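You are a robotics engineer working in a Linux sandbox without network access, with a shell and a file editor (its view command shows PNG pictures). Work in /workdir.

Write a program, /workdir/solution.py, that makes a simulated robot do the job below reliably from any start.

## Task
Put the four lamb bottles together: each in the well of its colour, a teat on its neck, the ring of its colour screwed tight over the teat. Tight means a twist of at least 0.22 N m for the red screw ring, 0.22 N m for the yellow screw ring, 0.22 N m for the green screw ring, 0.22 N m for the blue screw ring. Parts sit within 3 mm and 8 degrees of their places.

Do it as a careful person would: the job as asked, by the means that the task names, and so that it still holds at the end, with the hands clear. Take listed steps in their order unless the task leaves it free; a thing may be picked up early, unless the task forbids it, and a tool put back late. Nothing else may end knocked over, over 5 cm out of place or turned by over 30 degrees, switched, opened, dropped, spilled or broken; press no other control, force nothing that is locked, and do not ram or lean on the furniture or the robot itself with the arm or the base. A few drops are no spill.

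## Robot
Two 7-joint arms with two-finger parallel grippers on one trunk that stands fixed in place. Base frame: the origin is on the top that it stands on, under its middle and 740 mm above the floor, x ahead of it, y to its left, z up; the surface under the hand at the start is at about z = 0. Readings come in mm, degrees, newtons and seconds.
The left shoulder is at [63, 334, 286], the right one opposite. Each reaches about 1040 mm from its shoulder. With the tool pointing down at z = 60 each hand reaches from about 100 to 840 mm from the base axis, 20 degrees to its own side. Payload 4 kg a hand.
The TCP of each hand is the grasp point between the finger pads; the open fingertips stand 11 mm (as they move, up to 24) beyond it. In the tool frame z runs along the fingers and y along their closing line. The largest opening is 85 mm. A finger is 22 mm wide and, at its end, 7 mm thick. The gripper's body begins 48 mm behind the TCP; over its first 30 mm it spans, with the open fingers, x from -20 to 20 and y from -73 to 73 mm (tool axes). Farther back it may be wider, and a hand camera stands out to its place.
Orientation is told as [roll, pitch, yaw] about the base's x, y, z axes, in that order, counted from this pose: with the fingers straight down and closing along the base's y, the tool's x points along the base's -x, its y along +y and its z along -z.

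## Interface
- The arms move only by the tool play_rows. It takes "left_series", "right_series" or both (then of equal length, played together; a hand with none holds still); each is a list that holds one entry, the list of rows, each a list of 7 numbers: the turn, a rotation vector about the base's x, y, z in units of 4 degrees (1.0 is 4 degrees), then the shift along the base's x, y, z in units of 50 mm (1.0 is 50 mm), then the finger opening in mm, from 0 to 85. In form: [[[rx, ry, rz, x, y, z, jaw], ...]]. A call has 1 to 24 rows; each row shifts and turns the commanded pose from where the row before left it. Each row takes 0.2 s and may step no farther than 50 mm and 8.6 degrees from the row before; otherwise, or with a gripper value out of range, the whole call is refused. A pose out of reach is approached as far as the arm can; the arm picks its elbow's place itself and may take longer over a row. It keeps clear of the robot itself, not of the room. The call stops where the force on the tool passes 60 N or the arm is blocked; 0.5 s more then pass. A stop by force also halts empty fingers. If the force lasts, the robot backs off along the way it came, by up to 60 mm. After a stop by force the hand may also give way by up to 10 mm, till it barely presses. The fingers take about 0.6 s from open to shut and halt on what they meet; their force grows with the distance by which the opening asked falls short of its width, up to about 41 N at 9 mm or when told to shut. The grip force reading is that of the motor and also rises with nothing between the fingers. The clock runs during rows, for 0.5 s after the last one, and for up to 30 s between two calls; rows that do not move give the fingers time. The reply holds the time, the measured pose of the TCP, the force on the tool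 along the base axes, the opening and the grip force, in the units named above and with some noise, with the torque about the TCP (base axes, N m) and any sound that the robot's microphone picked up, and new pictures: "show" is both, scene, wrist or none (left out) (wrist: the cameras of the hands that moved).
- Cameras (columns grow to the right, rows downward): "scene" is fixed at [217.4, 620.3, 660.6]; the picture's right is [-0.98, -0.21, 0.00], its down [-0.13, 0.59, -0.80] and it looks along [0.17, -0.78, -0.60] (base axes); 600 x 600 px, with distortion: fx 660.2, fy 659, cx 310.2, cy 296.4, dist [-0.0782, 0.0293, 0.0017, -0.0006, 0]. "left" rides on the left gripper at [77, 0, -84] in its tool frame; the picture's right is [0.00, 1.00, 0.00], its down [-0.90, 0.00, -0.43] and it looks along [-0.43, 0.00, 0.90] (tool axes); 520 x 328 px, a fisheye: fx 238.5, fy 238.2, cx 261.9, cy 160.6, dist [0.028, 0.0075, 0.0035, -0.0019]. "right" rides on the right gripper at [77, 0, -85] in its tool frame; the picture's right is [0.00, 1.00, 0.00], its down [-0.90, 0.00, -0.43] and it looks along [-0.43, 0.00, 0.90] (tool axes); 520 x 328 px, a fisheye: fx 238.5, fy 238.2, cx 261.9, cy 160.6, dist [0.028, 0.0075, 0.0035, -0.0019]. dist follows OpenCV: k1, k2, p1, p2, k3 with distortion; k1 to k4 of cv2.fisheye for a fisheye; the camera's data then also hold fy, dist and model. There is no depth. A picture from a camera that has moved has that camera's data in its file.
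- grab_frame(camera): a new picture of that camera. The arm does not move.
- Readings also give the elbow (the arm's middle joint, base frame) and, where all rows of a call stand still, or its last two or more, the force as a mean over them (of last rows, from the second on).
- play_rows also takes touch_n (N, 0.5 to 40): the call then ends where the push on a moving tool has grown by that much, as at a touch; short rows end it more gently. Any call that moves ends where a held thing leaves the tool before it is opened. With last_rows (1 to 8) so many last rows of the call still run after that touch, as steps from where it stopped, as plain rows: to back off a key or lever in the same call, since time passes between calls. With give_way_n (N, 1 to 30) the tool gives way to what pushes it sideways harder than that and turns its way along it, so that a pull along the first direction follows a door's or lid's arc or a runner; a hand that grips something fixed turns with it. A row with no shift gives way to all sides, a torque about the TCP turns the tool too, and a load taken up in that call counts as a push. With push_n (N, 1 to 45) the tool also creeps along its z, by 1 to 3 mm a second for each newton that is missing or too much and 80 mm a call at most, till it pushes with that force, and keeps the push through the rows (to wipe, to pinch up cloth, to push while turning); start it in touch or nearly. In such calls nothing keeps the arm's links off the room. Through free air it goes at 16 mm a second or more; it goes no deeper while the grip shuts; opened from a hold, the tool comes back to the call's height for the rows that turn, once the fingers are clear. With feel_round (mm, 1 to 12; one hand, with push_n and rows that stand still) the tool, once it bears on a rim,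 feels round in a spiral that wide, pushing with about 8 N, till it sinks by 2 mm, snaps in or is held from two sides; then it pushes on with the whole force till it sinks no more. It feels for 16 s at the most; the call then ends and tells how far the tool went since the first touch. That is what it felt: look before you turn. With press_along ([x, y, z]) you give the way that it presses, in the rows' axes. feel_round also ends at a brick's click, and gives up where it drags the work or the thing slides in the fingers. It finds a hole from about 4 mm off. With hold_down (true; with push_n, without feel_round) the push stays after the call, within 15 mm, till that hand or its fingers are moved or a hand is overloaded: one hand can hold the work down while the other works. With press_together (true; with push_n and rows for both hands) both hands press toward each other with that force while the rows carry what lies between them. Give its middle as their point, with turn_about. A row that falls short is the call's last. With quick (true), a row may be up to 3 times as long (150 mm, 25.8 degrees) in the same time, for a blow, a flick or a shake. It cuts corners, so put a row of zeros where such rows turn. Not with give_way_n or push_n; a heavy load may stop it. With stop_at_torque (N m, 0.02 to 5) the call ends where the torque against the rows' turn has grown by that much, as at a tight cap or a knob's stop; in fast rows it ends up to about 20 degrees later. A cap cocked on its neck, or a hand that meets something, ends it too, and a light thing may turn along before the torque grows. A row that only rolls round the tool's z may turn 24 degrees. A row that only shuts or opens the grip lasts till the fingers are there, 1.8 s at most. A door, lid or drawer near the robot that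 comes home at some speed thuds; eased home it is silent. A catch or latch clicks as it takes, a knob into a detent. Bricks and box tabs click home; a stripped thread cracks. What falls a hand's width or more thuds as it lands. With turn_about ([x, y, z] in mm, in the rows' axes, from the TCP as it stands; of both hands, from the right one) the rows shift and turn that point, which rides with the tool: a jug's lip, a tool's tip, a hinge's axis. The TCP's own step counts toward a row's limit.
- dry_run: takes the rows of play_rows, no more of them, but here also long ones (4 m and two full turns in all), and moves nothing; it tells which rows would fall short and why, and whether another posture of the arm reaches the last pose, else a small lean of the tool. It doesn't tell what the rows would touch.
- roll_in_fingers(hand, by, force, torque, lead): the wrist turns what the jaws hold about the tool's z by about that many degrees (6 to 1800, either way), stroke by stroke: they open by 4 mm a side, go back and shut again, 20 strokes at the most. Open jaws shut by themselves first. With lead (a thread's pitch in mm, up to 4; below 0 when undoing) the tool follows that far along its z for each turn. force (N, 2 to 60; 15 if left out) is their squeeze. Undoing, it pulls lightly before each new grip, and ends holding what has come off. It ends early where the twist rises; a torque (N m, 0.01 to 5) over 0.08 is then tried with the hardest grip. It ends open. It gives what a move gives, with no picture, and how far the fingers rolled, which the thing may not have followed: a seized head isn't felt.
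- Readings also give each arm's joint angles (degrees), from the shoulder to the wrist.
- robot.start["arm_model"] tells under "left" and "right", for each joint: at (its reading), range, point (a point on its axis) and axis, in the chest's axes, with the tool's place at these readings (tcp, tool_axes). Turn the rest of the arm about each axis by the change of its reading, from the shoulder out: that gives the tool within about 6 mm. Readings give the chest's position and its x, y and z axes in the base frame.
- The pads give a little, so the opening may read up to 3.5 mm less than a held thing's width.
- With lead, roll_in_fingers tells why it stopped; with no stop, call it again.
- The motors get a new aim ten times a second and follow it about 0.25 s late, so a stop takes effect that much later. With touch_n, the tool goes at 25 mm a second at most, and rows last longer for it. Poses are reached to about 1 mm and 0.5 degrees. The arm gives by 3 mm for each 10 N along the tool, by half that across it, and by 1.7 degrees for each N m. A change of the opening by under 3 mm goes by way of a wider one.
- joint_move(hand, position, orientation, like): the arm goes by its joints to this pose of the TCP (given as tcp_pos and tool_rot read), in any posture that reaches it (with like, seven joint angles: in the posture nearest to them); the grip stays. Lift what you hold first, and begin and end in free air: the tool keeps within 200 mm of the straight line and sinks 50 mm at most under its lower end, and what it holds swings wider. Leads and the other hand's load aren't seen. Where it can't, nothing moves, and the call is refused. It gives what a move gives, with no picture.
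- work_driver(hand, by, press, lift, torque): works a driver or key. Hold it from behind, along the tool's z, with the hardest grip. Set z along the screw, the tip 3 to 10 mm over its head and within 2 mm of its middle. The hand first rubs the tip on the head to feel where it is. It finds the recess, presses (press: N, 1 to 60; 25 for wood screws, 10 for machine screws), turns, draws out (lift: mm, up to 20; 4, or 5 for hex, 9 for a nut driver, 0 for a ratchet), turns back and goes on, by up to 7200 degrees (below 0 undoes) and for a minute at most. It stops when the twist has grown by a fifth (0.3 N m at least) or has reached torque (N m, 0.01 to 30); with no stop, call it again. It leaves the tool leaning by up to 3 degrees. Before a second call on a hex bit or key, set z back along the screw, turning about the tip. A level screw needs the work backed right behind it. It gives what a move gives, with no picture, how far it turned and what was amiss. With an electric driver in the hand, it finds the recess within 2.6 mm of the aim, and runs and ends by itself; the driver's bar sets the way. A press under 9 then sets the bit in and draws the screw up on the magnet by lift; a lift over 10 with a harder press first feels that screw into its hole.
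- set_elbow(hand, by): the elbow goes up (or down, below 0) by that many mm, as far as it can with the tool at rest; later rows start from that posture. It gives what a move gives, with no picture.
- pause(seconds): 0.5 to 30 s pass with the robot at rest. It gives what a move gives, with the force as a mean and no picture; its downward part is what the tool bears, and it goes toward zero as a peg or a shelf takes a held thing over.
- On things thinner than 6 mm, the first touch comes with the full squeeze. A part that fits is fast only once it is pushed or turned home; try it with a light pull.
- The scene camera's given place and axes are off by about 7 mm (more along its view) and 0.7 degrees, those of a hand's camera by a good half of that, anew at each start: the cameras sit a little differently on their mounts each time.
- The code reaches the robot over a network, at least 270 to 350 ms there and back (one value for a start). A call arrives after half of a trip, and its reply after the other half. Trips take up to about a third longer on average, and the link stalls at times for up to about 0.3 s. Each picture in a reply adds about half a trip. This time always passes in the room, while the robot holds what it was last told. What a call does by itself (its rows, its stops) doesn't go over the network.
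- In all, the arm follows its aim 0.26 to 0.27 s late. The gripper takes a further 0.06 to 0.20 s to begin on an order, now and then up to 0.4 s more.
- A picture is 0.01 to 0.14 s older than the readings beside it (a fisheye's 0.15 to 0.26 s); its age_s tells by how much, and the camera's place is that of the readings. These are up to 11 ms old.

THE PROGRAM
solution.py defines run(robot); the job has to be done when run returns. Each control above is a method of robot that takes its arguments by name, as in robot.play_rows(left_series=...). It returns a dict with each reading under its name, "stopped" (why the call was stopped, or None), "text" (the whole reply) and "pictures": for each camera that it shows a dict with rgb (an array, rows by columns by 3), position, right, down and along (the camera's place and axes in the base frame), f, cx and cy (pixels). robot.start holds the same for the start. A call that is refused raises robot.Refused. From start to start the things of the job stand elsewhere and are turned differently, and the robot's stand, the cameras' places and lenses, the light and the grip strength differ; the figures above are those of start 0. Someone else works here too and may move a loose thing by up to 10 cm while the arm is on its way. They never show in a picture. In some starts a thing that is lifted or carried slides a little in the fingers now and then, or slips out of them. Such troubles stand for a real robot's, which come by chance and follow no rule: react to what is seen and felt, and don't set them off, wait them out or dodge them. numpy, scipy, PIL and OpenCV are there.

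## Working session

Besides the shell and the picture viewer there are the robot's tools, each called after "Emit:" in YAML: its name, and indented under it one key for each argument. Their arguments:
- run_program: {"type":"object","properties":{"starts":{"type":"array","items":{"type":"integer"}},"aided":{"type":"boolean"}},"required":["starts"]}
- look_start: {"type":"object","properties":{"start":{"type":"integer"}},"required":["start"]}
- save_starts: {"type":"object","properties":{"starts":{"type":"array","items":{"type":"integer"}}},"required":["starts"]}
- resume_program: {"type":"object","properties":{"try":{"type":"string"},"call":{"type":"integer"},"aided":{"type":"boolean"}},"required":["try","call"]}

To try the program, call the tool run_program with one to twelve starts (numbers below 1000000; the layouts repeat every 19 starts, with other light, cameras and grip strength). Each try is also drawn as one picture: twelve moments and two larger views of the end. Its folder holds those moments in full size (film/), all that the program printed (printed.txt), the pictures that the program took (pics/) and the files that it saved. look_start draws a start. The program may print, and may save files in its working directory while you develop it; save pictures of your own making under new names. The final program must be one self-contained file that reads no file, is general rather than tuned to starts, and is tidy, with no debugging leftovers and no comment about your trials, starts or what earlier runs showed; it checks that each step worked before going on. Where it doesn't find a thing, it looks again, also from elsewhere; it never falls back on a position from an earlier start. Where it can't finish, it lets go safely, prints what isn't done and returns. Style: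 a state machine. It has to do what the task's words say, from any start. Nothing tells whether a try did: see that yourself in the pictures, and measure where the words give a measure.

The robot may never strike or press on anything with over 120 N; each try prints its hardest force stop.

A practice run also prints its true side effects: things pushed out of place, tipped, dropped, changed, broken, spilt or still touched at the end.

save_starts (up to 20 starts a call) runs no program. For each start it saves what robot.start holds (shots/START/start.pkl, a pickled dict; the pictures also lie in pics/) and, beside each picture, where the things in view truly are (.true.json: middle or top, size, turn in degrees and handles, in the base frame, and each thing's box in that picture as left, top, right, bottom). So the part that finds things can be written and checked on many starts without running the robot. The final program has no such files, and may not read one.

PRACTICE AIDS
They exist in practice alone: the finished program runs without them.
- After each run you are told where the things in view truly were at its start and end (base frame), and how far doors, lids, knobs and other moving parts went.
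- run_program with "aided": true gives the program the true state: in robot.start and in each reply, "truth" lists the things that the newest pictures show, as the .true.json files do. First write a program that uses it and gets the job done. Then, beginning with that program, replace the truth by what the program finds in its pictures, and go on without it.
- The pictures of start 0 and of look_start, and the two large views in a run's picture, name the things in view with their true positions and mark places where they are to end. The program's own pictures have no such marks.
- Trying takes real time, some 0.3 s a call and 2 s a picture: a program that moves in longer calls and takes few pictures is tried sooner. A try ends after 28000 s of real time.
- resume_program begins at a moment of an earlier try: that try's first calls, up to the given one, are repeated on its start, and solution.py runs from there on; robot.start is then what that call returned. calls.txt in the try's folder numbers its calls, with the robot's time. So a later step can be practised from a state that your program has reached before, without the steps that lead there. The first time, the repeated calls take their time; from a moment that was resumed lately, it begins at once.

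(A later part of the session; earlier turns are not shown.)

Emit:
run_program:
  starts: [31,32,34,35,36,37,30,29,24]
  aided: true

```text
start 31: the program ran to its end; ended at 1018 s after 436 calls; force stops 0; side effects: none; picture: runs/022_start31/film.png
truly, at the start (base frame, mm): red bottle middle [69.0, -195.0, 64.0], turned -16.0 degrees; rubber teat middle [68.0, -640.0, 27.0], turned 43.0 degrees; yellow bottle middle [368.0, -179.0, 64.0], turned 155.0 degrees; rubber teat middle [252.0, -578.0, 27.0], turned -101.0 degrees; green bottle middle [205.0, -81.0, 64.0], turned 28.0 degrees; rubber teat middle [185.0, -586.0, 27.0], turned 166.0 degrees; blue bottle middle [361.0, -22.0, 64.0], turned 48.0 degrees; rubber teat middle [395.0, -607.0, 27.0], turned -64.0 degrees; red screw ring middle [354.0, -450.0, 9.0], turned 117.0 degrees; yellow screw ring middle [376.0, -281.0, 9.0], turned 109.0 degrees; green screw ring middle [350.0, -370.0, 9.0], turned 11.0 degrees; blue screw ring middle [308.0, -694.0, 9.0], turned 114.0 degrees; bottle leaflet middle [547.0, -367.0, 133.0], turned -95.0 degrees; scrap tray middle [320.0, 160.0, 15.0], turned -90.0 degrees
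truly, at the end (base frame, mm): red bottle middle [215.0, -223.0, 74.0], turned -3.0 degrees; rubber teat middle [215.0, -311.0, 159.0], turned 101.0 degrees; yellow bottle middle [215.0, -311.0, 74.0], turned 176.0 degrees; rubber teat middle [215.0, -399.0, 159.0], turned -47.0 degrees; green bottle middle [215.0, -399.0, 74.0], turned -4.0 degrees; rubber teat middle [215.0, -222.0, 159.0], turned -62.0 degrees; blue bottle middle [215.0, -487.0, 74.0], turned 177.0 degrees; rubber teat middle [215.0, -487.0, 159.0], turned -38.0 degrees; red screw ring middle [215.0, -223.0, 134.0], turned -165.0 degrees; yellow screw ring middle [215.0, -311.0, 134.0], turned 80.0 degrees; green screw ring middle [215.0, -399.0, 134.0], turned -32.0 degrees; blue screw ring middle [215.0, -487.0, 134.0], turned 87.0 degrees; steel screen middle [320.0, 595.0, 62.0], turned -90.0 degrees; blue filter bell middle [330.0, 715.0, 74.0], turned -90.0 degrees
DROP blue bottle carry; DROP red bottle lift; DROP rubber teat hover; sim 1018 s, real 771 s, calls 437, setbacks 4;

start 32: the program ran to its end; ended at 1263 s after 554 calls; force stops 0; side effects: none; picture: runs/022_start32/film.png
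truly, at the start (base frame, mm): red bottle middle [304.0, 231.0, 64.0], turned 84.0 degrees; rubber teat middle [127.0, -238.0, 27.0], turned -78.0 degrees; yellow bottle middle [414.0, 16.0, 64.0], turned 45.0 degrees; rubber teat middle [394.0, -415.0, 27.0], turned -154.0 degrees; green bottle middle [283.0, 331.0, 64.0], turned 135.0 degrees; rubber teat middle [164.0, -15.0, 27.0], turned 179.0 degrees; blue bottle middle [105.0, 186.0, 64.0], turned -104.0 degrees; rubber teat middle [141.0, -185.0, 27.0], turned 179.0 degrees; red screw ring middle [395.0, -477.0, 9.0], turned 162.0 degrees; yellow screw ring middle [385.0, -175.0, 9.0], turned 138.0 degrees; green screw ring middle [213.0, -393.0, 9.0], turned -158.0 degrees; blue screw ring middle [343.0, -269.0, 9.0], turned 32.0 degrees; bottle leaflet middle [582.0, -139.0, 133.0], turned -92.0 degrees
truly, at the end (base frame, mm): red bottle middle [265.0, 77.0, 74.0], turned -3.0 degrees; rubber teat middle [265.0, 77.0, 159.0], turned -50.0 degrees; yellow bottle middle [265.0, -11.0, 74.0], turned 87.0 degrees; rubber teat middle [264.0, -187.0, 159.0], turned -67.0 degrees; green bottle middle [265.0, -99.0, 74.0], turned 87.0 degrees; rubber teat middle [266.0, -11.0, 159.0], turned 149.0 degrees; blue bottle middle [265.0, -187.0, 74.0], turned 176.0 degrees; rubber teat middle [265.0, -100.0, 159.0], turned -154.0 degrees; red screw ring middle [265.0, 77.0, 134.0], turned -35.0 degrees; yellow screw ring middle [265.0, -11.0, 134.0], turned 114.0 degrees; green screw ring middle [265.0, -99.0, 134.0], turned 176.0 degrees; blue screw ring middle [265.0, -187.0, 134.0], turned 2.0 degrees; new cartridge middle [265.0, 575.0, 40.0], turned -90.0 degrees; scrap tray middle [370.0, 460.0, 15.0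], turned -90.0 degrees
DROP red bottle carry; DROP blue bottle lift; DROP rubber teat hover; DROP yellow ring carry; DROP red ring carry; sim 1262 s, real 1053 s, calls 555, setbacks 13;

start 34: the program ran to its end; ended at 601 s after 264 calls; force stops 0; side effects: none; picture: runs/022_start34/film.png
truly, at the start (base frame, mm): red bottle middle [391.0, -218.0, 64.0], turned 74.0 degrees; rubber teat middle [159.0, -312.0, 27.0], turned -27.0 degrees; yellow bottle middle [144.0, -16.0, 64.0], turned -158.0 degrees; rubber teat middle [273.0, -511.0, 27.0], turned 7.0 degrees; green bottle middle [386.0, -95.0, 64.0], turned 15.0 degrees; rubber teat middle [175.0, -492.0, 27.0], turned 116.0 degrees; blue bottle middle [245.0, 231.0, 64.0], turned 17.0 degrees; rubber teat middle [459.0, -423.0, 27.0], turned 136.0 degrees; red screw ring middle [408.0, -299.0, 9.0], turned 28.0 degrees; yellow screw ring middle [145.0, -139.0, 9.0], turned 78.0 degrees; green screw ring middle [304.0, -426.0, 9.0], turned -12.0 degrees; blue screw ring middle [178.0, -212.0, 9.0], turned -122.0 degrees; bottle leaflet middle [616.0, -225.0, 133.0], turned -84.0 degrees
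truly, at the end (base frame, mm): red bottle middle [264.0, -24.0, 74.0], turned 0.0 degrees; rubber teat middle [181.0, -269.0, 11.0], turned -27.0 degrees; yellow bottle middle [265.0, -110.0, 74.0], turned -180.0 degrees; rubber teat middle [265.0, -286.0, 159.0], turned 19.0 degrees; green bottle middle [264.0, -198.0, 74.0], turned 180.0 degrees; rubber teat middle [445.0, -61.0, 11.0], turned 105.0 degrees; blue bottle middle [264.0, -286.0, 74.0], turned -90.0 degrees; rubber teat middle [263.0, -198.0, 159.0], turned -158.0 degrees; red screw ring middle [408.0, -299.0, 9.0], turned 28.0 degrees; yellow screw ring middle [145.0, -139.0, 9.0], turned 78.0 degrees; green screw ring middle [304.0, -426.0, 9.0], turned -12.0 degrees; blue screw ring middle [178.0, -212.0, 9.0], turned -122.0 degrees; new cartridge middle [265.0, 475.0, 40.0], turned -90.0 degrees
DROP red bottle lift; DROP green bottle carry; DROP rubber teat hover; DROP rubber teat lift; Not done at the red well: its teat is not in place, its ring is not in place.; Not done at the yellow well: its teat is not in place, its ring is not in place.; Not done at the green well: its ring is not in place.; Not done at the blue well: its ring is not in place.; sim 600 s, real 428 s, calls 265, setbacks 33;

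start 35: the program ran to its end; ended at 1764 s after 852 calls; force stops 0; side effects: none; picture: runs/022_start35/film.png
truly, at the start (base frame, mm): red bottle middle [620.0, -282.0, 64.0], turned 145.0 degrees; rubber teat middle [99.0, -212.0, 27.0], turned 12.0 degrees; yellow bottle middle [391.0, -388.0, 64.0], turned 29.0 degrees; rubber teat middle [456.0, -129.0, 27.0], turned 112.0 degrees; green bottle middle [497.0, -559.0, 64.0], turned 0.0 degrees; rubber teat middle [391.0, -18.0, 27.0], turned -86.0 degrees; blue bottle middle [713.0, -512.0, 64.0], turned 110.0 degrees; rubber teat middle [279.0, -142.0, 27.0], turned 98.0 degrees; red screw ring middle [137.0, -269.0, 9.0], turned 67.0 degrees; yellow screw ring middle [204.0, -180.0, 9.0], turned -48.0 degrees; green screw ring middle [195.0, 28.0, 9.0], turned 40.0 degrees; blue screw ring middle [290.0, -322.0, 9.0], turned 17.0 degrees; bottle leaflet middle [260.0, -587.0, 133.0], turned 139.0 degrees
truly, at the end (base frame, mm): red bottle middle [409.0, -524.0, 26.0], turned -122.0 degrees; rubber teat middle [99.0, -212.0, 27.0], turned 12.0 degrees; yellow bottle middle [534.0, -377.0, 76.0], turned 73.0 degrees; rubber teat middle [456.0, -129.0, 27.0], turned 112.0 degrees; green bottle middle [413.0, -294.0, 74.0], turned 45.0 degrees; rubber teat middle [391.0, -18.0, 27.0], turned -86.0 degrees; blue bottle middle [353.0, -232.0, 74.0], turned -135.0 degrees; rubber teat middle [279.0, -142.0, 27.0], turned 98.0 degrees; red screw ring middle [137.0, -269.0, 9.0], turned 67.0 degrees; yellow screw ring middle [204.0, -180.0, 9.0], turned -48.0 degrees; green screw ring middle [195.0, 28.0, 9.0], turned 40.0 degrees; blue screw ring middle [290.0, -322.0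, 9.0], turned 17.0 degrees; bottle leaflet middle [259.0, -587.0, 133.0], turned 139.0 degrees
DROP yellow bottle carry; DROP green bottle lift; Not done at the red well: its bottle is not in place, its teat is not in place, its ring is not in place.; Not done at the yellow well: its bottle is not in place, its teat is not in place, its ring is not in place.; Not done at the green well: its teat is not in place, its ring is not in place.; Not done at the blue well: its teat is not in place, its ring is not in place.; sim 1764 s, real 1536 s, calls 853, setbacks 33;

start 36: the program ran to its end; ended at 1344 s after 557 calls; force stops 0; side effects: none; picture: runs/022_start36/film.png
truly, at the start (base frame, mm): red bottle middle [385.0, -133.0, 64.0], turned 22.0 degrees; rubber teat middle [295.0, -930.0, 27.0], turned 12.0 degrees; yellow bottle middle [165.0, -207.0, 64.0], turned 104.0 degrees; rubber teat middle [56.0, -639.0, 27.0], turned 165.0 degrees; green bottle middle [232.0, -119.0, 64.0], turned 10.0 degrees; rubber teat middle [386.0, -484.0, 27.0], turned 157.0 degrees; blue bottle middle [348.0, -270.0, 64.0], turned 72.0 degrees; rubber teat middle [329.0, -498.0, 27.0], turned 74.0 degrees; red screw ring middle [327.0, -726.0, 9.0], turned -29.0 degrees; yellow screw ring middle [339.0, -397.0, 9.0], turned 114.0 degrees; green screw ring middle [95.0, -500.0, 9.0], turned -46.0 degrees; blue screw ring middle [32.0, -803.0, 9.0], turned 67.0 degrees; bottle leaflet middle [539.0, -408.0, 133.0], turned -91.0 degrees; scrap tray middle [320.0, 60.0, 15.0], turned -90.0 degrees; clogged cartridge middle [350.0, 195.0, 40.0], turned -90.0 degrees
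truly, at the end (base frame, mm): red bottle middle [215.0, -323.0, 74.0], turned -3.0 degrees; rubber teat middle [216.0, -499.0, 159.0], turned -32.0 degrees; yellow bottle middle [215.0, -411.0, 74.0], turned 86.0 degrees; rubber teat middle [215.0, -588.0, 159.0], turned -138.0 degrees; green bottle middle [215.0, -499.0, 74.0], turned -3.0 degrees; rubber teat middle [216.0, -411.0, 159.0], turned 71.0 degrees; blue bottle middle [215.0, -587.0, 74.0], turned -4.0 degrees; rubber teat middle [215.0, -322.0, 159.0], turned -147.0 degrees; red screw ring middle [215.0, -323.0, 134.0], turned -16.0 degrees; yellow screw ring middle [215.0, -411.0, 134.0], turned 64.0 degrees; green screw ring middle [215.0, -499.0, 134.0], turned -47.0 degrees; blue screw ring middle [215.0, -587.0, 134.0], turned 66.0 degrees; blue filter bell middle [330.0, 615.0, 74.0], turned -90.0 degrees; steel screen middle [320.0, 495.0, 62.0], turned -90.0 degrees
DROP rubber teat lift; DROP rubber teat carry; DROP yellow ring carry; DROP red ring carry; sim 1343 s, real 1115 s, calls 558, setbacks 13;

start 37: the program ran to its end; ended at 829 s after 367 calls; force stops 0; side effects: none; picture: runs/022_start37/film.png
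truly, at the start (base frame, mm): red bottle middle [375.0, -33.0, 64.0], turned -54.0 degrees; rubber teat middle [428.0, -500.0, 27.0], turned -86.0 degrees; yellow bottle middle [135.0, 5.0, 64.0], turned 11.0 degrees; rubber teat middle [192.0, -540.0, 27.0], turned 25.0 degrees; green bottle middle [437.0, 162.0, 64.0], turned 136.0 degrees; rubber teat middle [163.0, -231.0, 27.0], turned -164.0 degrees; blue bottle middle [128.0, 153.0, 64.0], turned -69.0 degrees; rubber teat middle [374.0, -150.0, 27.0], turned 172.0 degrees; red screw ring middle [387.0, -555.0, 9.0], turned 96.0 degrees; yellow screw ring middle [316.0, -492.0, 9.0], turned -59.0 degrees; green screw ring middle [372.0, -263.0, 9.0], turned 172.0 degrees; blue screw ring middle [178.0, -444.0, 9.0], turned -93.0 degrees; bottle leaflet middle [605.0, -213.0, 133.0], turned -88.0 degrees
truly, at the end (base frame, mm): red bottle middle [265.0, -73.0, 74.0], turned -93.0 degrees; rubber teat middle [265.0, -250.0, 159.0], turned -91.0 degrees; yellow bottle middle [265.0, -161.0, 74.0], turned 87.0 degrees; rubber teat middle [264.0, -337.0, 159.0], turned 121.0 degrees; green bottle middle [265.0, -249.0, 74.0], turned 87.0 degrees; rubber teat middle [265.0, -73.0, 159.0], turned -144.0 degrees; blue bottle middle [265.0, -337.0, 74.0], turned 176.0 degrees; rubber teat middle [265.0, -161.0, 159.0], turned -162.0 degrees; red screw ring middle [265.0, -73.0, 134.0], turned 172.0 degrees; yellow screw ring middle [265.0, -161.0, 134.0], turned -28.0 degrees; green screw ring middle [265.0, -249.0, 134.0], turned 146.0 degrees; blue screw ring middle [265.0, -337.0, 134.0], turned -105.0 degrees; new cartridge middle [265.0, 425.0, 40.0], turned -90.0 degrees; red end cap middle [255.0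, 740.0, 11.0], turned -90.0 degrees; steel screen middle [370.0, 745.0, 62.0], turned -90.0 degrees; clogged cartridge middle [400.0, 445.0, 40.0], turned -90.0 degrees
DROP green bottle hover; DROP yellow bottle carry; DROP rubber teat hover; sim 828 s, real 648 s, calls 368, setbacks 3;

start 30: the program ran to its end; ended at 1154 s after 494 calls; force stops 0; side effects: none; picture: runs/022_start30/film.png
truly, at the start (base frame, mm): red bottle middle [103.0, 67.0, 64.0], turned 41.0 degrees; rubber teat middle [346.0, -209.0, 27.0], turned 159.0 degrees; yellow bottle middle [325.0, 86.0, 64.0], turned -98.0 degrees; rubber teat middle [243.0, -312.0, 27.0], turned -65.0 degrees; green bottle middle [264.0, 340.0, 64.0], turned 37.0 degrees; rubber teat middle [339.0, -39.0, 27.0], turned -92.0 degrees; blue bottle middle [288.0, 178.0, 64.0], turned 165.0 degrees; rubber teat middle [102.0, -128.0, 27.0], turned 85.0 degrees; red screw ring middle [72.0, -445.0, 9.0], turned 23.0 degrees; yellow screw ring middle [336.0, -101.0, 9.0], turned -125.0 degrees; green screw ring middle [359.0, -318.0, 9.0], turned -101.0 degrees; blue screw ring middle [-48.0, -247.0, 9.0], turned -102.0 degrees; bottle leaflet middle [502.0, 21.0, 133.0], turned -95.0 degrees
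truly, at the end (base frame, mm): red bottle middle [215.0, 77.0, 74.0], turned 87.0 degrees; rubber teat middle [215.0, -99.0, 159.0], turned -145.0 degrees; yellow bottle middle [215.0, -11.0, 74.0], turned 176.0 degrees; rubber teat middle [215.0, -187.0, 159.0], turned -56.0 degrees; green bottle middle [215.0, -99.0, 74.0], turned 86.0 degrees; blue bottle middle [215.0, -187.0, 74.0], turned 87.0 degrees; rubber teat middle [215.0, -11.0, 159.0], turned 94.0 degrees; red screw ring middle [215.0, 77.0, 134.0], turned 83.0 degrees; yellow screw ring middle [215.0, -11.0, 134.0], turned -123.0 degrees; green screw ring middle [215.0, -99.0, 134.0], turned -107.0 degrees; blue screw ring middle [215.0, -187.0, 134.0], turned -78.0 degrees; new cartridge middle [215.0, 575.0, 40.0], turned -90.0 degrees; clogged cartridge middle [350.0, 595.0, 40.0], turned -90.0 degrees; scrap tray middle [320.0, 460.0, 15.0], turned -90.0 degrees
DROP green bottle hover; DROP rubber teat hover; DROP rubber teat lift; DROP yellow ring lift; DROP green ring lift; sim 1153 s, real 936 s, calls 495, setbacks 12;

start 29: the program ran to its end; ended at 1496 s after 638 calls; force stops 0; side effects: lamb ring blue on the floor; picture: runs/022_start29/film.png
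truly, at the start (base frame, mm): red bottle middle [174.0, -264.0, 64.0], turned 53.0 degrees; rubber teat middle [353.0, -239.0, 27.0], turned -149.0 degrees; yellow bottle middle [112.0, 47.0, 64.0], turned 61.0 degrees; rubber teat middle [154.0, -606.0, 27.0], turned 127.0 degrees; green bottle middle [144.0, -122.0, 64.0], turned -26.0 degrees; rubber teat middle [136.0, -437.0, 27.0], turned 131.0 degrees; blue bottle middle [475.0, 20.0, 64.0], turned 61.0 degrees; rubber teat middle [157.0, -763.0, 27.0], turned 145.0 degrees; red screw ring middle [169.0, -513.0, 9.0], turned 118.0 degrees; yellow screw ring middle [377.0, -507.0, 9.0], turned 69.0 degrees; green screw ring middle [397.0, -398.0, 9.0], turned 112.0 degrees; blue screw ring middle [310.0, -721.0, 9.0], turned 107.0 degrees; bottle leaflet middle [566.0, -250.0, 133.0], turned -86.0 degrees; folded green t-shirt middle [-195.0, -709.0, 31.0], turned -179.0 degrees; scrap tray middle [370.0, 210.0, 15.0], turned -90.0 degrees; folded green t-shirt middle [-192.0, -700.0, 10.0], turned 179.0 degrees
truly, at the end (base frame, mm): red bottle middle [265.0, -173.0, 74.0], turned 86.0 degrees; rubber teat middle [265.0, -173.0, 159.0], turned 163.0 degrees; rubber teat middle [264.0, -349.0, 159.0], turned -85.0 degrees; green bottle middle [265.0, -349.0, 74.0], turned -94.0 degrees; rubber teat middle [265.0, -260.0, 159.0], turned 124.0 degrees; blue bottle middle [266.0, -436.0, 74.0], turned 0.0 degrees; rubber teat middle [266.0, -435.0, 159.0], turned 145.0 degrees; red screw ring middle [265.0, -173.0, 134.0], turned 132.0 degrees; yellow screw ring middle [265.0, -261.0, 134.0], turned 117.0 degrees; green screw ring middle [265.0, -349.0, 134.0], turned 121.0 degrees; red end cap middle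 [255.0, 640.0, 11.0], turned -90.0 degrees; steel screen middle [370.0, 645.0, 62.0], turned -90.0 degrees; blue filter bell middle [380.0, 765.0, 74.0], turned -90.0 degrees; new cartridge middle [265.0, 325.0, 40.0], turned -90.0 degrees
DROP green bottle hover; DROP rubber teat lift; DROP rubber teat carry; DROP blue ring carry; DROP green ring carry; Not done at the blue well: its ring is not in place.; sim 1495 s, real 1157 s, calls 639, setbacks 11;

start 24: the program ran to its end; ended at 1564 s after 660 calls; force stops 0; side effects: none; picture: runs/022_start24/film.png
truly, at the start (base frame, mm): red bottle middle [526.0, -530.0, 64.0], turned -3.0 degrees; rubber teat middle [262.0, -360.0, 27.0], turned 36.0 degrees; yellow bottle middle [764.0, -578.0, 64.0], turned -4.0 degrees; rubber teat middle [286.0, -152.0, 27.0], turned -154.0 degrees; green bottle middle [649.0, -626.0, 64.0], turned 125.0 degrees; rubber teat middle [471.0, -22.0, 27.0], turned -109.0 degrees; blue bottle middle [717.0, -493.0, 64.0], turned 114.0 degrees; rubber teat middle [335.0, -371.0, 27.0], turned 91.0 degrees; red screw ring middle [235.0, -271.0, 9.0], turned 10.0 degrees; yellow screw ring middle [387.0, 42.0, 9.0], turned -105.0 degrees; green screw ring middle [69.0, -175.0, 9.0], turned -133.0 degrees; blue screw ring middle [486.0, -117.0, 9.0], turned 106.0 degrees; bottle leaflet middle [235.0, -577.0, 133.0], turned 143.0 degrees; folded green t-shirt middle [486.0, 286.0, 31.0], turned 46.0 degrees
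truly, at the end (base frame, mm): red bottle middle [539.0, -419.0, 74.0], turned 42.0 degrees; rubber teat middle [415.0, -294.0, 159.0], turned 98.0 degrees; yellow bottle middle [477.0, -356.0, 74.0], turned 42.0 degrees; rubber teat middle [477.0, -357.0, 159.0], turned 168.0 degrees; green bottle middle [414.0, -294.0, 74.0], turned 131.0 degrees; rubber teat middle [539.0, -419.0, 159.0], turned 140.0 degrees; blue bottle middle [352.0, -232.0, 74.0], turned -139.0 degrees; rubber teat middle [353.0, -232.0, 159.0], turned 87.0 degrees; red screw ring middle [539.0, -419.0, 134.0], turned -138.0 degrees; yellow screw ring middle [477.0, -356.0, 134.0], turned -135.0 degrees; green screw ring middle [414.0, -294.0, 134.0], turned 167.0 degrees; blue screw ring middle [352.0, -232.0, 134.0], turned 148.0 degrees; bottle leaflet middle [235.0, -577.0, 133.0], turned 143.0 degrees
DROP blue bottle carry; DROP yellow bottle carry; DROP rubber teat carry; DROP rubber teat hover; DROP blue ring carry; DROP yellow ring hover; sim 1563 s, real 1336 s, calls 661, setbacks 19;
```

```bash
cd /workdir && wc -l src/* && python3 dev/story.py 22 34 | sed 's/ q[0-9]*//g; s/| search //g' | cut -c1-3500
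```

```text
  111 src/00_head.py
  141 src/10_view.py
  216 src/20_shape.py
   90 src/30_rack.py
  427 src/40_workplace.py
  183 src/50_arm.py
  398 src/60_plan.py
  453 src/70_job.py
 2019 total

41: | DROP red bottle lift | examine [(1, [390, -218, 20] | TRUE<red bottle [439, -141, 26] t90> | loose+ red bottle [438 -140 26] t89 | approach green bottle [386 -94 64] t0 (52, 22, 0) | grip | 
59: | DROP green bottle carry | examine [(3, [267, -195, 60] | TRUE<red bottle [454, -142, 26] t90> | TRUE<green bottle [397, -80, 26] t90> | loose- teat [458 -421 27] t0 | examine [(3, [394, -72, 20] | loose+ teat [457 -418 27] t0; red bottle [453 -142 26] t89; green bottle [397 -79 26] t90 | loose- red bottle [438 -140 26] t89 | approach blue bottle [245 232 64] t0 (52, 22, -12) | grip | seat | seated blue bottle  | TRUE<green bottle [396, -79, 172] t90> | examine [(3, [563, 107, 20] | loose+ green bottle [562 106 64] t0 | approach green bottle [562 106 64] t0 (52, 22, 0) | grip | seat | seated green bottle  | TRUE<red bottle [452, -143, 172] t90> | examine [(1, [616, 157, 20] | loose+ red bottle [615 157 64] t0 | approach red bottle [615 157 64] t0 (52, 22, 0) | grip | seat | seated red bottle  | 171:SETBACK the teat is not where it was seen | loose+ teat [478 -372 27] t0 | loose- green ring [303 -425 8] t0; teat [458 -421 27] t0 | approach teat [478 -372 27] t0 (12, 22, 0) | loose+ green ring [302 -425 8] t0 | grip | seat | seated teat  | 
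210: | DROP teat hover | examine [(5, [264, -111, 150] | TRUE<rubber teat [445, -61, 11] t102> | loose+ teat [158 -310 27] t0; yellow ring [143 -138 8] t0; teat [444 -61 11] t101 | approach teat [158 -310 27] t0 (12, 22, -12) | grip | 
230: | DROP teat lift | 235:SETBACK the left hand fell short: out of reach | 236:SETBACK the left hand fell short: out of reach | 237:SETBACK the left hand fell short: out of reach | 238:SETBACK the left hand fell short: out of reach | 239:SETBACK the left hand fell short: out of reach | 240:SETBACK the left hand fell short: out of reach | 241:SETBACK the left hand fell short: out of reach | 242:SETBACK the left hand fell short: out of reach | 243:SETBACK the left hand fell short: out of reach | 244:SETBACK the left hand fell short: out of reach | 245:SETBACK the left hand fell short: out of reach | 246:SETBACK the left hand fell short: out of reach | 247:SETBACK the left hand fell short: out of reach | 248:SETBACK the left hand fell short: out of reach | 249:SETBACK the left hand fell short: out of reach | 250:SETBACK the left hand fell short: out of reach | 251:SETBACK the left hand fell short: out of reach | 252:SETBACK the left hand fell short: out of reach | 253:SETBACK the left hand fell short: out of reach | 254:SETBACK the left hand fell short: out of reach | 255:SETBACK the left hand fell short: out of reach | 256:SETBACK the left hand fell short: out of reach | 257:SETBACK the left hand fell short: out of reach | 258:SETBACK the left hand fell short: out of reach | 259:SETBACK the left hand fell short: out of reach | 260:SETBACK the left hand fell short: out of reach | give_up | 261:SETBACK the left hand fell short: out of reach | finish
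```

```bash
cd /workdir && cat src/70_job*
```

```text
# ---------------------------------------------------------------------------------------------
# The job
# ---------------------------------------------------------------------------------------------

SNUG_TWIST = 0.1
TIGHT_TWIST = 0.3               # leaves a reserve over the 0.22 that the task asks for
TIGHTENING_STEP = 1.5
MOST_TURNS = 7
MOST_SETBACKS = 40
MOST_REVIEWS = 2
FEELING_DEPTH = 16.0            # how far below the height expected a hand goes on to feel for a touch
SEATING_TRIALS = ((0, 0), (0, 0), (2, 0), (-2, 0), (0, 1.5), (0, -1.5), (4, 0), (-4, 0))


class Job:
    """A state machine: each state is a method that does one step, checks it and returns the next state.

    A state that meets trouble raises a Setback, which leads to the state recover.
    """

    def __init__(self, robot):
        self.link = Link(robot)
        self.arms = [Arm(self.link, hand) for hand in HANDS]
        self.scene_camera = Camera("scene")
        self.workplace = Workplace()
        self.planner = Planner(self.workplace, self.arms)
        self.first_views = []
        self.setbacks = self.reviews = 0
        self.fallback = self.locate_rack    # the state to go on from after a setback
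        self.arm = self.arms[0]     # the arm at work,
        self.option = None          # the pose that it is working in,
        self.part = None            # the part that it is after,
        self.well = None            # and the well that this goes to
        self.trials = iter(())
        self.stroke = 0.0           # the angle by which the ring is turned at a time
        self.twist = 0.0            # that the ring has borne
        self.askew = False          # whether the ring has jammed on its way down

    def run(self):
        state = self.raise_hands
        while state is not None:
            try:
                state = state()
            except Setback as setback:
                self.note_setback(setback)
                state = self.recover
            if self.setbacks > MOST_SETBACKS and state not in (self.finish, None):
                state = self.give_up

    def note_setback(self, trouble):
        print(f"Setback: {trouble}.")
        self.setbacks += 1

    # States: getting to know the workplace

    def raise_hands(self):
        for arm in self.arms:
            missing = CLUTTER_TOP + 10 - undersides(arm.pose, hand_spheres(arm.opening))
            if missing > 0:
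                arm.move_straight(raised(arm.pose, missing))
            self.planner.rest_postures[arm] = arm.joints
        return self.locate_rack

    def locate_rack(self):
        """Looks from above where the cameras hint that the rack is, and else all round."""
        views = [self.link.view(camera) for camera in (self.scene_camera, *(arm.camera for arm in self.arms))]
        self.first_views = views[1:]
        hints = [rack for rack, seen in sorted(map(find_rack, views), key=lambda found: -found[1]) if seen > 0.2]
        if hints:
            self.workplace.rack = hints[0]
            self.planner.choose_rest_postures()
        for point in [*(rack[:3, 3] for rack in hints), *grid((300, 550, 100), (0, -300, 300, -550, 550), [0])]:
            option = cheapest(self.planner.viewpoints(self.arms, point + [0, 0, RACK_TOP + 5], (380, 440), CLUTTER_TOP))
            if option is not None:
                self.travel(option, CLUTTER_TOP, WIDE_OPEN)
                self.first_views.append(self.link.view(self.arm.camera))
                rack, seen = find_rack(self.first_views[-1])
                if seen > 0.55:
                    self.workplace.rack = rack
                    self.workplace.leaflets = find_leaflets(self.first_views, rack)
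                    self.planner.choose_rest_postures()
                    return self.calibrate
        self.workplace.rack = None
        raise Setback("the rack is not to be seen")

    def calibrate(self):
        """Learns how a hand's camera sits on its mount, by looking at the rack in several turns of the wrist."""
        self.fallback = self.calibrate
        workplace, waiting = self.workplace, [arm for arm in self.planner.workers if not arm.camera.calibrated]
        if not waiting:
            return self.survey
        arm = self.arm if self.arm in waiting else waiting[0]
        views = [view for view in self.first_views[-1:] if view.camera is arm.camera]
        while len(views) < 3:
            option = self.planner.calibration_viewpoint(arm, views)
            if option is None:
                self.planner.workers.remove(arm)
                return self.calibrate
            self.travel(option, CALIBRATION_FLOOR - 5, WIDE_OPEN)
            views.append(self.link.view(arm.camera))
            self.first_views.append(views[-1])
        rack_is_known = self.planner.other(arm).camera.calibrated
        rack_freedom = [0.2, 0.2, 0, 0, 0, 0.1] if rack_is_known else [8, 8, 0, 0, 0, 2]
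        rack = fit_marks(views, workplace.rack, rack_freedom, [5, 5, 5, 0.5, 0.5, 0.5], (14, 10, 7, 5, 3, 2, 2))
        if sorted(marks_seen(view, rack) for view in views)[1] < 0.3:
            arm.camera.error = np.zeros(6)
            raise Setback(f"the {arm.hand} camera's views of the rack do not agree")
        arm.camera.calibrated = True
        if not rack_is_known:
            workplace.rack = rack
        return self.calibrate

    def survey(self):
        self.fallback = self.choose
        self.workplace.leaflets = find_leaflets(self.first_views, self.workplace.rack)
        self.workplace.start_search(self.workplace.rack[:3, 3])
        for view in reversed(self.first_views):
            self.workplace.take_in(view, self.planner.stand_solids())
        return self.choose

    # States: choosing the next step, and finding parts

    def choose(self):
        """Settles on the next step: first the bottles, then the teats, then the rings."""
        workplace = self.workplace
        for self.well in COLOURS:
            if (RING, self.well) in workplace.seated and self.well not in workplace.tight:
                return self.reach_for_ring
        for kind in KINDS:
            lacking = workplace.lacking(kind)
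            workplace.clues.sort(key=lambda clue: clue.colour not in lacking)
            if workplace.clues and workplace.clues[0].colour in lacking:
                return self.examine
            if lacking and len(workplace.unsearched):
                return self.search
            parts = [part for part in workplace.loose if part.kind is kind and workplace.wells_for(part)]
            for plan, state in ((self.planner.transfers, self.approach), (self.planner.relays, self.approach),
                                (self.planner.pushes, self.push_clear)):
                choices = [(option, part) for part in parts for option in plan(part)]
                if choices:
                    self.option, self.part = min(choices, key=lambda choice: choice[0].cost)
                    return state
        return self.review

    def search(self):
        """Looks at the next patch of the bench that no view has covered."""
        workplace = self.workplace
        spot, workplace.unsearched = workplace.unsearched[0], workplace.unsearched[1:]
        option = cheapest(self.planner.viewpoints(self.planner.workers, spot, (380, 460), LOOKING_FLOOR))
        if option is not None:
            self.look_from(option)
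        return self.choose

    def examine(self):
        """Looks from two sides at a patch of colour, or at the place where a part was lost."""
        workplace, views = self.workplace, []
        clue = workplace.clues.pop(0)
        workplace.examined.append(clue.point)
        while len(views) < 2:
            option = self.planner.close_viewpoint(clue.point, views)
            if option is None:
                return self.choose
            views.append(self.look_from(option))
        workplace.take_in_pair(views, clue)
        return self.choose

    def review(self):
        """With work left but no part that can be taken, everything is looked over anew, from other viewpoints."""
        workplace = self.workplace
        if len(workplace.tight) == len(COLOURS) or self.reviews == MOST_REVIEWS:
            return self.finish
        self.reviews += 1
        workplace.loose = [part for part in workplace.loose if not workplace.wells_for(part)]
        for kind in KINDS:
            for well in workplace.vacancies(kind):
                workplace.note_lost(workplace.in_place(kind, well))
        return self.choose

    # States: moving a part

    def approach(self):
        self.travel(self.option, self.workplace.loose_top() + 10, self.option.hold.opening)
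        return self.aim

    def aim(self):
        """Looks at the part from just above it, for it may have been moved, and again till it is seen at rest."""
        workplace, expected = self.workplace, self.part
        self.look()
        seen = [part for part in workplace.loose if part.name == expected.name
                and length(part.middle - expected.middle) < 20 and (part is not expected or part.quality > SURE)]
        if not seen:
            self.lose(expected, "is not where it was seen")
        self.part = seen[0]
        if abs(tilt_of(self.part.pose) - tilt_of(expected.pose)) > 10:
            raise Setback(f"the {expected.name} lies another way up than it seemed to")
        if length(self.part.middle - expected.middle) > 2.5:
            return self.aim
        picks = self.planner.picks(self.arm, self.part, self.option.hold, lean_of(self.option.pose))
        pick = min(picks, key=lambda pick: travel_time(pick.joints, self.arm.joints), default=None)
        if pick is None or length(turn_between(self.arm.pose, pick.pose)) > 12:
            raise Setback(f"the {expected.name} cannot be gripped as was planned")
        self.option = pick
        return self.grip

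    def grip(self):
        arm, part, hold = self.arm, self.part, self.option.hold
        if arm.lower_to(self.option.pose, force=6.0, stride=5.0) and apart(arm.pose, self.option.pose) > 4:
            self.lose(part, "is not free for the fingers")
        arm.set_jaw(0.0)
        if not -4.5 < arm.opening - hold.width < 4.5 + hold.spread:
            self.lose(part, "is not properly between the fingers")
        gripped = best_fit([part.refitted(self.link.view(arm.camera))], POSSIBLE) or part
        arm.load = in_hand(gripped, hold, arm.pose)
        self.workplace.loose.remove(part)
        self.lift(self.workplace.level_over(part))
        return self.carry if gripped.standing else self.set_down

    def carry(self):
        arm = self.arm
        self.look_at_load()
        seatings = [(seating, well) for well in self.workplace.wells_for(arm.load)
                    for seating in self.planner.from_here(self.planner.seatings(arm, arm.load, well))]
        if not seatings:
            return self.set_down
        option, self.well = min(seatings, key=lambda seating: seating[0].cost)
        self.travel(option, self.workplace.loose_top() + 10)
        self.trials = iter(SEATING_TRIALS)
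        return self.seat

    def seat(self):
        """Lines the part up with its place by sight, and lowers it in by feel."""
        arm, kind, workplace = self.arm, self.arm.load.kind, self.workplace
        trial = next(self.trials, None)
        if trial is None:
            raise Setback(f"the {arm.load.name} does not go into its place")
        seat = workplace.seat_in_view(kind, self.well, self.look_at_load())
        if seat is None:
            self.lose(workplace.stack(self.well)[-1], "has left its place")
        yaw = yaw_of(self.option.pose)
        if kind is BOTTLE:
            yaw += (heading(seat[:, 0]) - yaw + 45) % 90 - 45
        pose = placing_pose(arm.load, seat[:3, 3] + moved(turn(z=yaw), [*trial, 0]), yaw)
        touched = (arm.lower_to(raised(pose, kind.entry_height - kind.seat_height), force=4.0, stride=5.0)
                   or arm.lower_to(raised(pose, -FEELING_DEPTH), kind.seating_force, kind.seating_stride))
        self.check_load()
        if touched and arm.pose[2, 3] - pose[2, 3] < kind.seat_slack:
            return self.release
        arm.move_straight(raised(pose, self.option.hover[2, 3] - self.option.pose[2, 3]))
        return self.seat

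    def release(self):
        workplace, kind = self.workplace, self.arm.load.kind
        felt = workplace.in_place(kind, self.well)
        workplace.note_seated(felt, self.well)
        self.let_go()
        seen = workplace.seated_in_views(kind, self.well, [self.link.view(self.arm.camera)])
        if seen is None:
            self.lose(felt, "is not to be seen in its place")
        workplace.note_seated(seen, self.well)
        return self.choose

    def set_down(self):
        """Rests the part on a free spot of the bench, as nearly upright as can be, to be gripped afresh."""
        self.look_at_load()
        self.note_setback(f"the {self.arm.load.name} needs another grip")
        option = self.planner.resting_place(self.arm)
        if option is not None:
            self.travel(option, self.workplace.loose_top() + 10)
            self.look_at_load()
        self.put_down()
        return self.choose

    def push_clear(self):
        """Pushes a part that the fingers cannot get round away from what is in their way."""
        arm, part = self.option.arm, self.part
        self.travel(self.option, self.workplace.loose_top() + 10, 0.0)
        if not arm.lower_to(self.option.pose, force=4.0, stride=5.0):
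            arm.play(straight_steps(arm.pose, shift(*self.option.way) @ self.option.pose, 5.0), touch_n=6.0)
            part.pose = shift(*(arm.pose - self.option.pose)[:2, 3]) @ part.pose
            arm.move_straight(shift(*-0.15 * self.option.way) @ arm.pose)
        self.lose(part, "had no room for the fingers")

    # States: screwing a ring down

    def reach_for_ring(self):
        self.part = self.workplace.seated[RING, self.well]
        option, self.stroke = self.planner.stroke(self.part, self.well)
        if option is None:
            raise Setback(f"no hand can turn the {self.part.name}")
        self.travel(option, self.workplace.loose_top() + 10, SCREW_HOLD.opening)
        if self.arm.lower_to(option.pose, force=6.0, stride=5.0):
            self.lose(self.part, "is not free for the fingers")
        return self.back_ring_off if self.askew else self.run_ring_down

    def run_ring_down(self):
        """Turns the ring with a light grip, stroke by stroke, till it gets snug."""
        for _ in range(int(MOST_TURNS * 360 / self.stroke)):
            self.wind_back(self.stroke / 2)
            steps = screwing_steps(self.arm.pose, self.part.middle, self.stroke)
            if self.arm.play([STILL, *steps], jaw=SCREW_HOLD.width - 5.5, stop_at_torque=SNUG_TWIST):
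                return self.tighten
        self.workplace.loose.append(self.workplace.seated.pop((RING, self.well)))
        raise Setback(f"the {self.part.name} does not find the thread, and has to come off again")

    def tighten(self):
        """Turns the ring bit by bit with the hardest grip, till at a standstill it bears the twist that is wanted."""
        arm, centre = self.arm, self.part.middle
        self.wind_back(0.0)
        arm.set_jaw(0.0)
        for _ in range(int(self.stroke / 2 / TIGHTENING_STEP)):
            arm.play(screwing_steps(arm.pose, centre, TIGHTENING_STEP))
            self.twist = arm.twist_about(centre)
            if self.twist > TIGHT_TWIST:
                return self.check_ring
        self.note_setback(f"the {self.part.name} is not tight yet")
        return self.run_ring_down

    def check_ring(self):
        workplace = self.workplace
        self.arm.set_jaw(SCREW_HOLD.opening)
        self.lift(STACK_TOP + HOVER_GAP)
        ring = workplace.seated_in_views(RING, self.well, [self.link.view(self.arm.camera)])
        if ring is None:
            self.lose(self.part, "is not to be seen in its place")
        workplace.note_seated(ring, self.well)
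        self.askew = ring.bottom > RING.seat_height - THREAD_LENGTH + 3.0
        if self.askew:
            raise Setback(f"the {ring.name} resists but is not down")
        workplace.tight[self.well] = self.twist
        return self.choose

    def back_ring_off(self):
        """Undoes a ring that has jammed, so that it can find the thread anew."""
        self.askew = False
        for _ in range(int(540 / self.stroke)):
            self.wind_back(-self.stroke / 2)
            self.arm.set_jaw(0.0)
            self.arm.play(screwing_steps(self.arm.pose, self.part.middle, -self.stroke), stop_at_torque=1.0)
        return self.run_ring_down

    # States: trouble, and the end

    def recover(self):
        """Gets the hand clear of the work, and goes on from what it then holds."""
        arm = self.arm
        if arm.load is not None:
            arm.set_jaw(0.0)
        if arm.load is not None and not arm.holds_load:
            self.workplace.note_lost(arm.carried)
            arm.load = None
        elif self.option is not None:
            self.planner.tried.append(self.option)
        self.option = None
        if arm.load is None and arm.jaw < arm.opening - 2.0:
            arm.set_jaw(min(arm.opening + JAW_GAP, WIDE_OPEN))
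        self.lift(STACK_TOP + HOVER_GAP)
        return self.fallback if arm.load is None else self.set_down

    def give_up(self):
        with contextlib.suppress(Setback):
            if self.arm.load is not None and self.arm.holds_load:
                self.put_down()
            self.recover()
        return self.finish

    def finish(self):
        for arm in self.arms:
            with contextlib.suppress(Setback):
                self.rest(arm)
        seated, tight = self.workplace.seated, self.workplace.tight
        for well, name in COLOUR_NAMES.items():
            undone = [f"its {kind.name} is not in place" for kind in KINDS if (kind, well) not in seated]
            if undone or well not in tight:
                print(f"Not done at the {name} well: {', '.join(undone) or 'its ring is not tight'}.")
            else:
                print(f"Done at the {name} well, with a twist of {tight[well]:.2f} N m.")

    # Moves and looks that the states share

    def travel(self, option, floor, opening=None):
        """Brings a hand to hover over its pose, once the other arm is out of the way."""
        self.arm, self.option = option.arm, option
        self.rest(self.planner.other(option.arm))
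        if opening is not None and opening != option.arm.jaw:
            option.arm.set_jaw(opening)
        for joints in self.planner.route(option.arm, option.joints, floor):
            option.arm.move_joints(joints)

    def rest(self, arm):
        if travel_time(arm.joints, self.planner.rest_postures[arm]) > 0.4:
            for joints in self.planner.route(arm, self.planner.rest_postures[arm], CLUTTER_TOP):
                arm.move_joints(joints)

    def lift(self, level):
        """Raises the hand and its load straight up above a level, or as far toward it as there is room."""
        rise = self.planner.headroom(self.arm, level)
        if rise > 0:
            self.arm.move_straight(raised(self.arm.pose, rise))

    def look(self):
        view = self.link.view(self.arm.camera)
        self.workplace.take_in(view, self.planner.robot_solids(self.arm))
        return view

    def look_from(self, option):
        self.travel(option, LOOKING_FLOOR, WIDE_OPEN)
        self.planner.tried.append(option)
        return self.look()

    def lose(self, part, trouble):
        """Gives up what was known about a part, so that it is looked for afresh."""
        self.workplace.note_lost(part)
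        raise Setback(f"the {part.name} {trouble}")

    def check_load(self):
        if not self.arm.holds_load:
            raise Setback(f"the {self.arm.load.name} has slipped out of the fingers")

    def look_at_load(self):
        """Sees whether the part has slid in the fingers, and if so where to."""
        self.check_load()
        view = self.link.view(self.arm.camera)
        self.arm.load = load_in_view(self.arm.load, self.arm.pose, view)
        return view

    def let_go(self):
        """Opens the fingers and draws them clear."""
        part, self.arm.load = self.arm.carried, None
        self.arm.set_jaw(part.hold.opening)
        self.lift(max(part.top, self.workplace.top_near(part.middle)) + HOVER_GAP)

    def put_down(self):
        """Lowers the part straight down onto whatever is under it; how it comes to rest remains to be seen."""
        arm = self.arm
        pose = raised(arm.pose, -arm.carried.bottom)
        if not arm.lower_to(raised(pose, 8.0), force=4.0, stride=5.0):
            arm.lower_to(raised(pose, -FEELING_DEPTH), force=2.5, stride=1.2)
        self.workplace.note_lost(arm.carried)
        self.let_go()

    def wind_back(self, angle):
        """Lets go of the ring and turns to where the middle of a stroke is this angle ahead."""
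        arm, centre = self.arm, self.part.middle
        goal = screwed(self.option.pose, centre, -angle)
        back = wrapped(yaw_of(arm.pose) - yaw_of(goal))
        steps = screwing_steps(arm.pose, centre, back) + straight_steps(screwed(arm.pose, centre, back), goal, 5.0)
        stopped = arm.play([STILL, *steps], jaw=SCREW_HOLD.width + 10)
        if stopped:
            raise Setback(f"the {arm.hand} hand could not turn back: {stopped}")


def run(robot):
    Job(robot).run()
```

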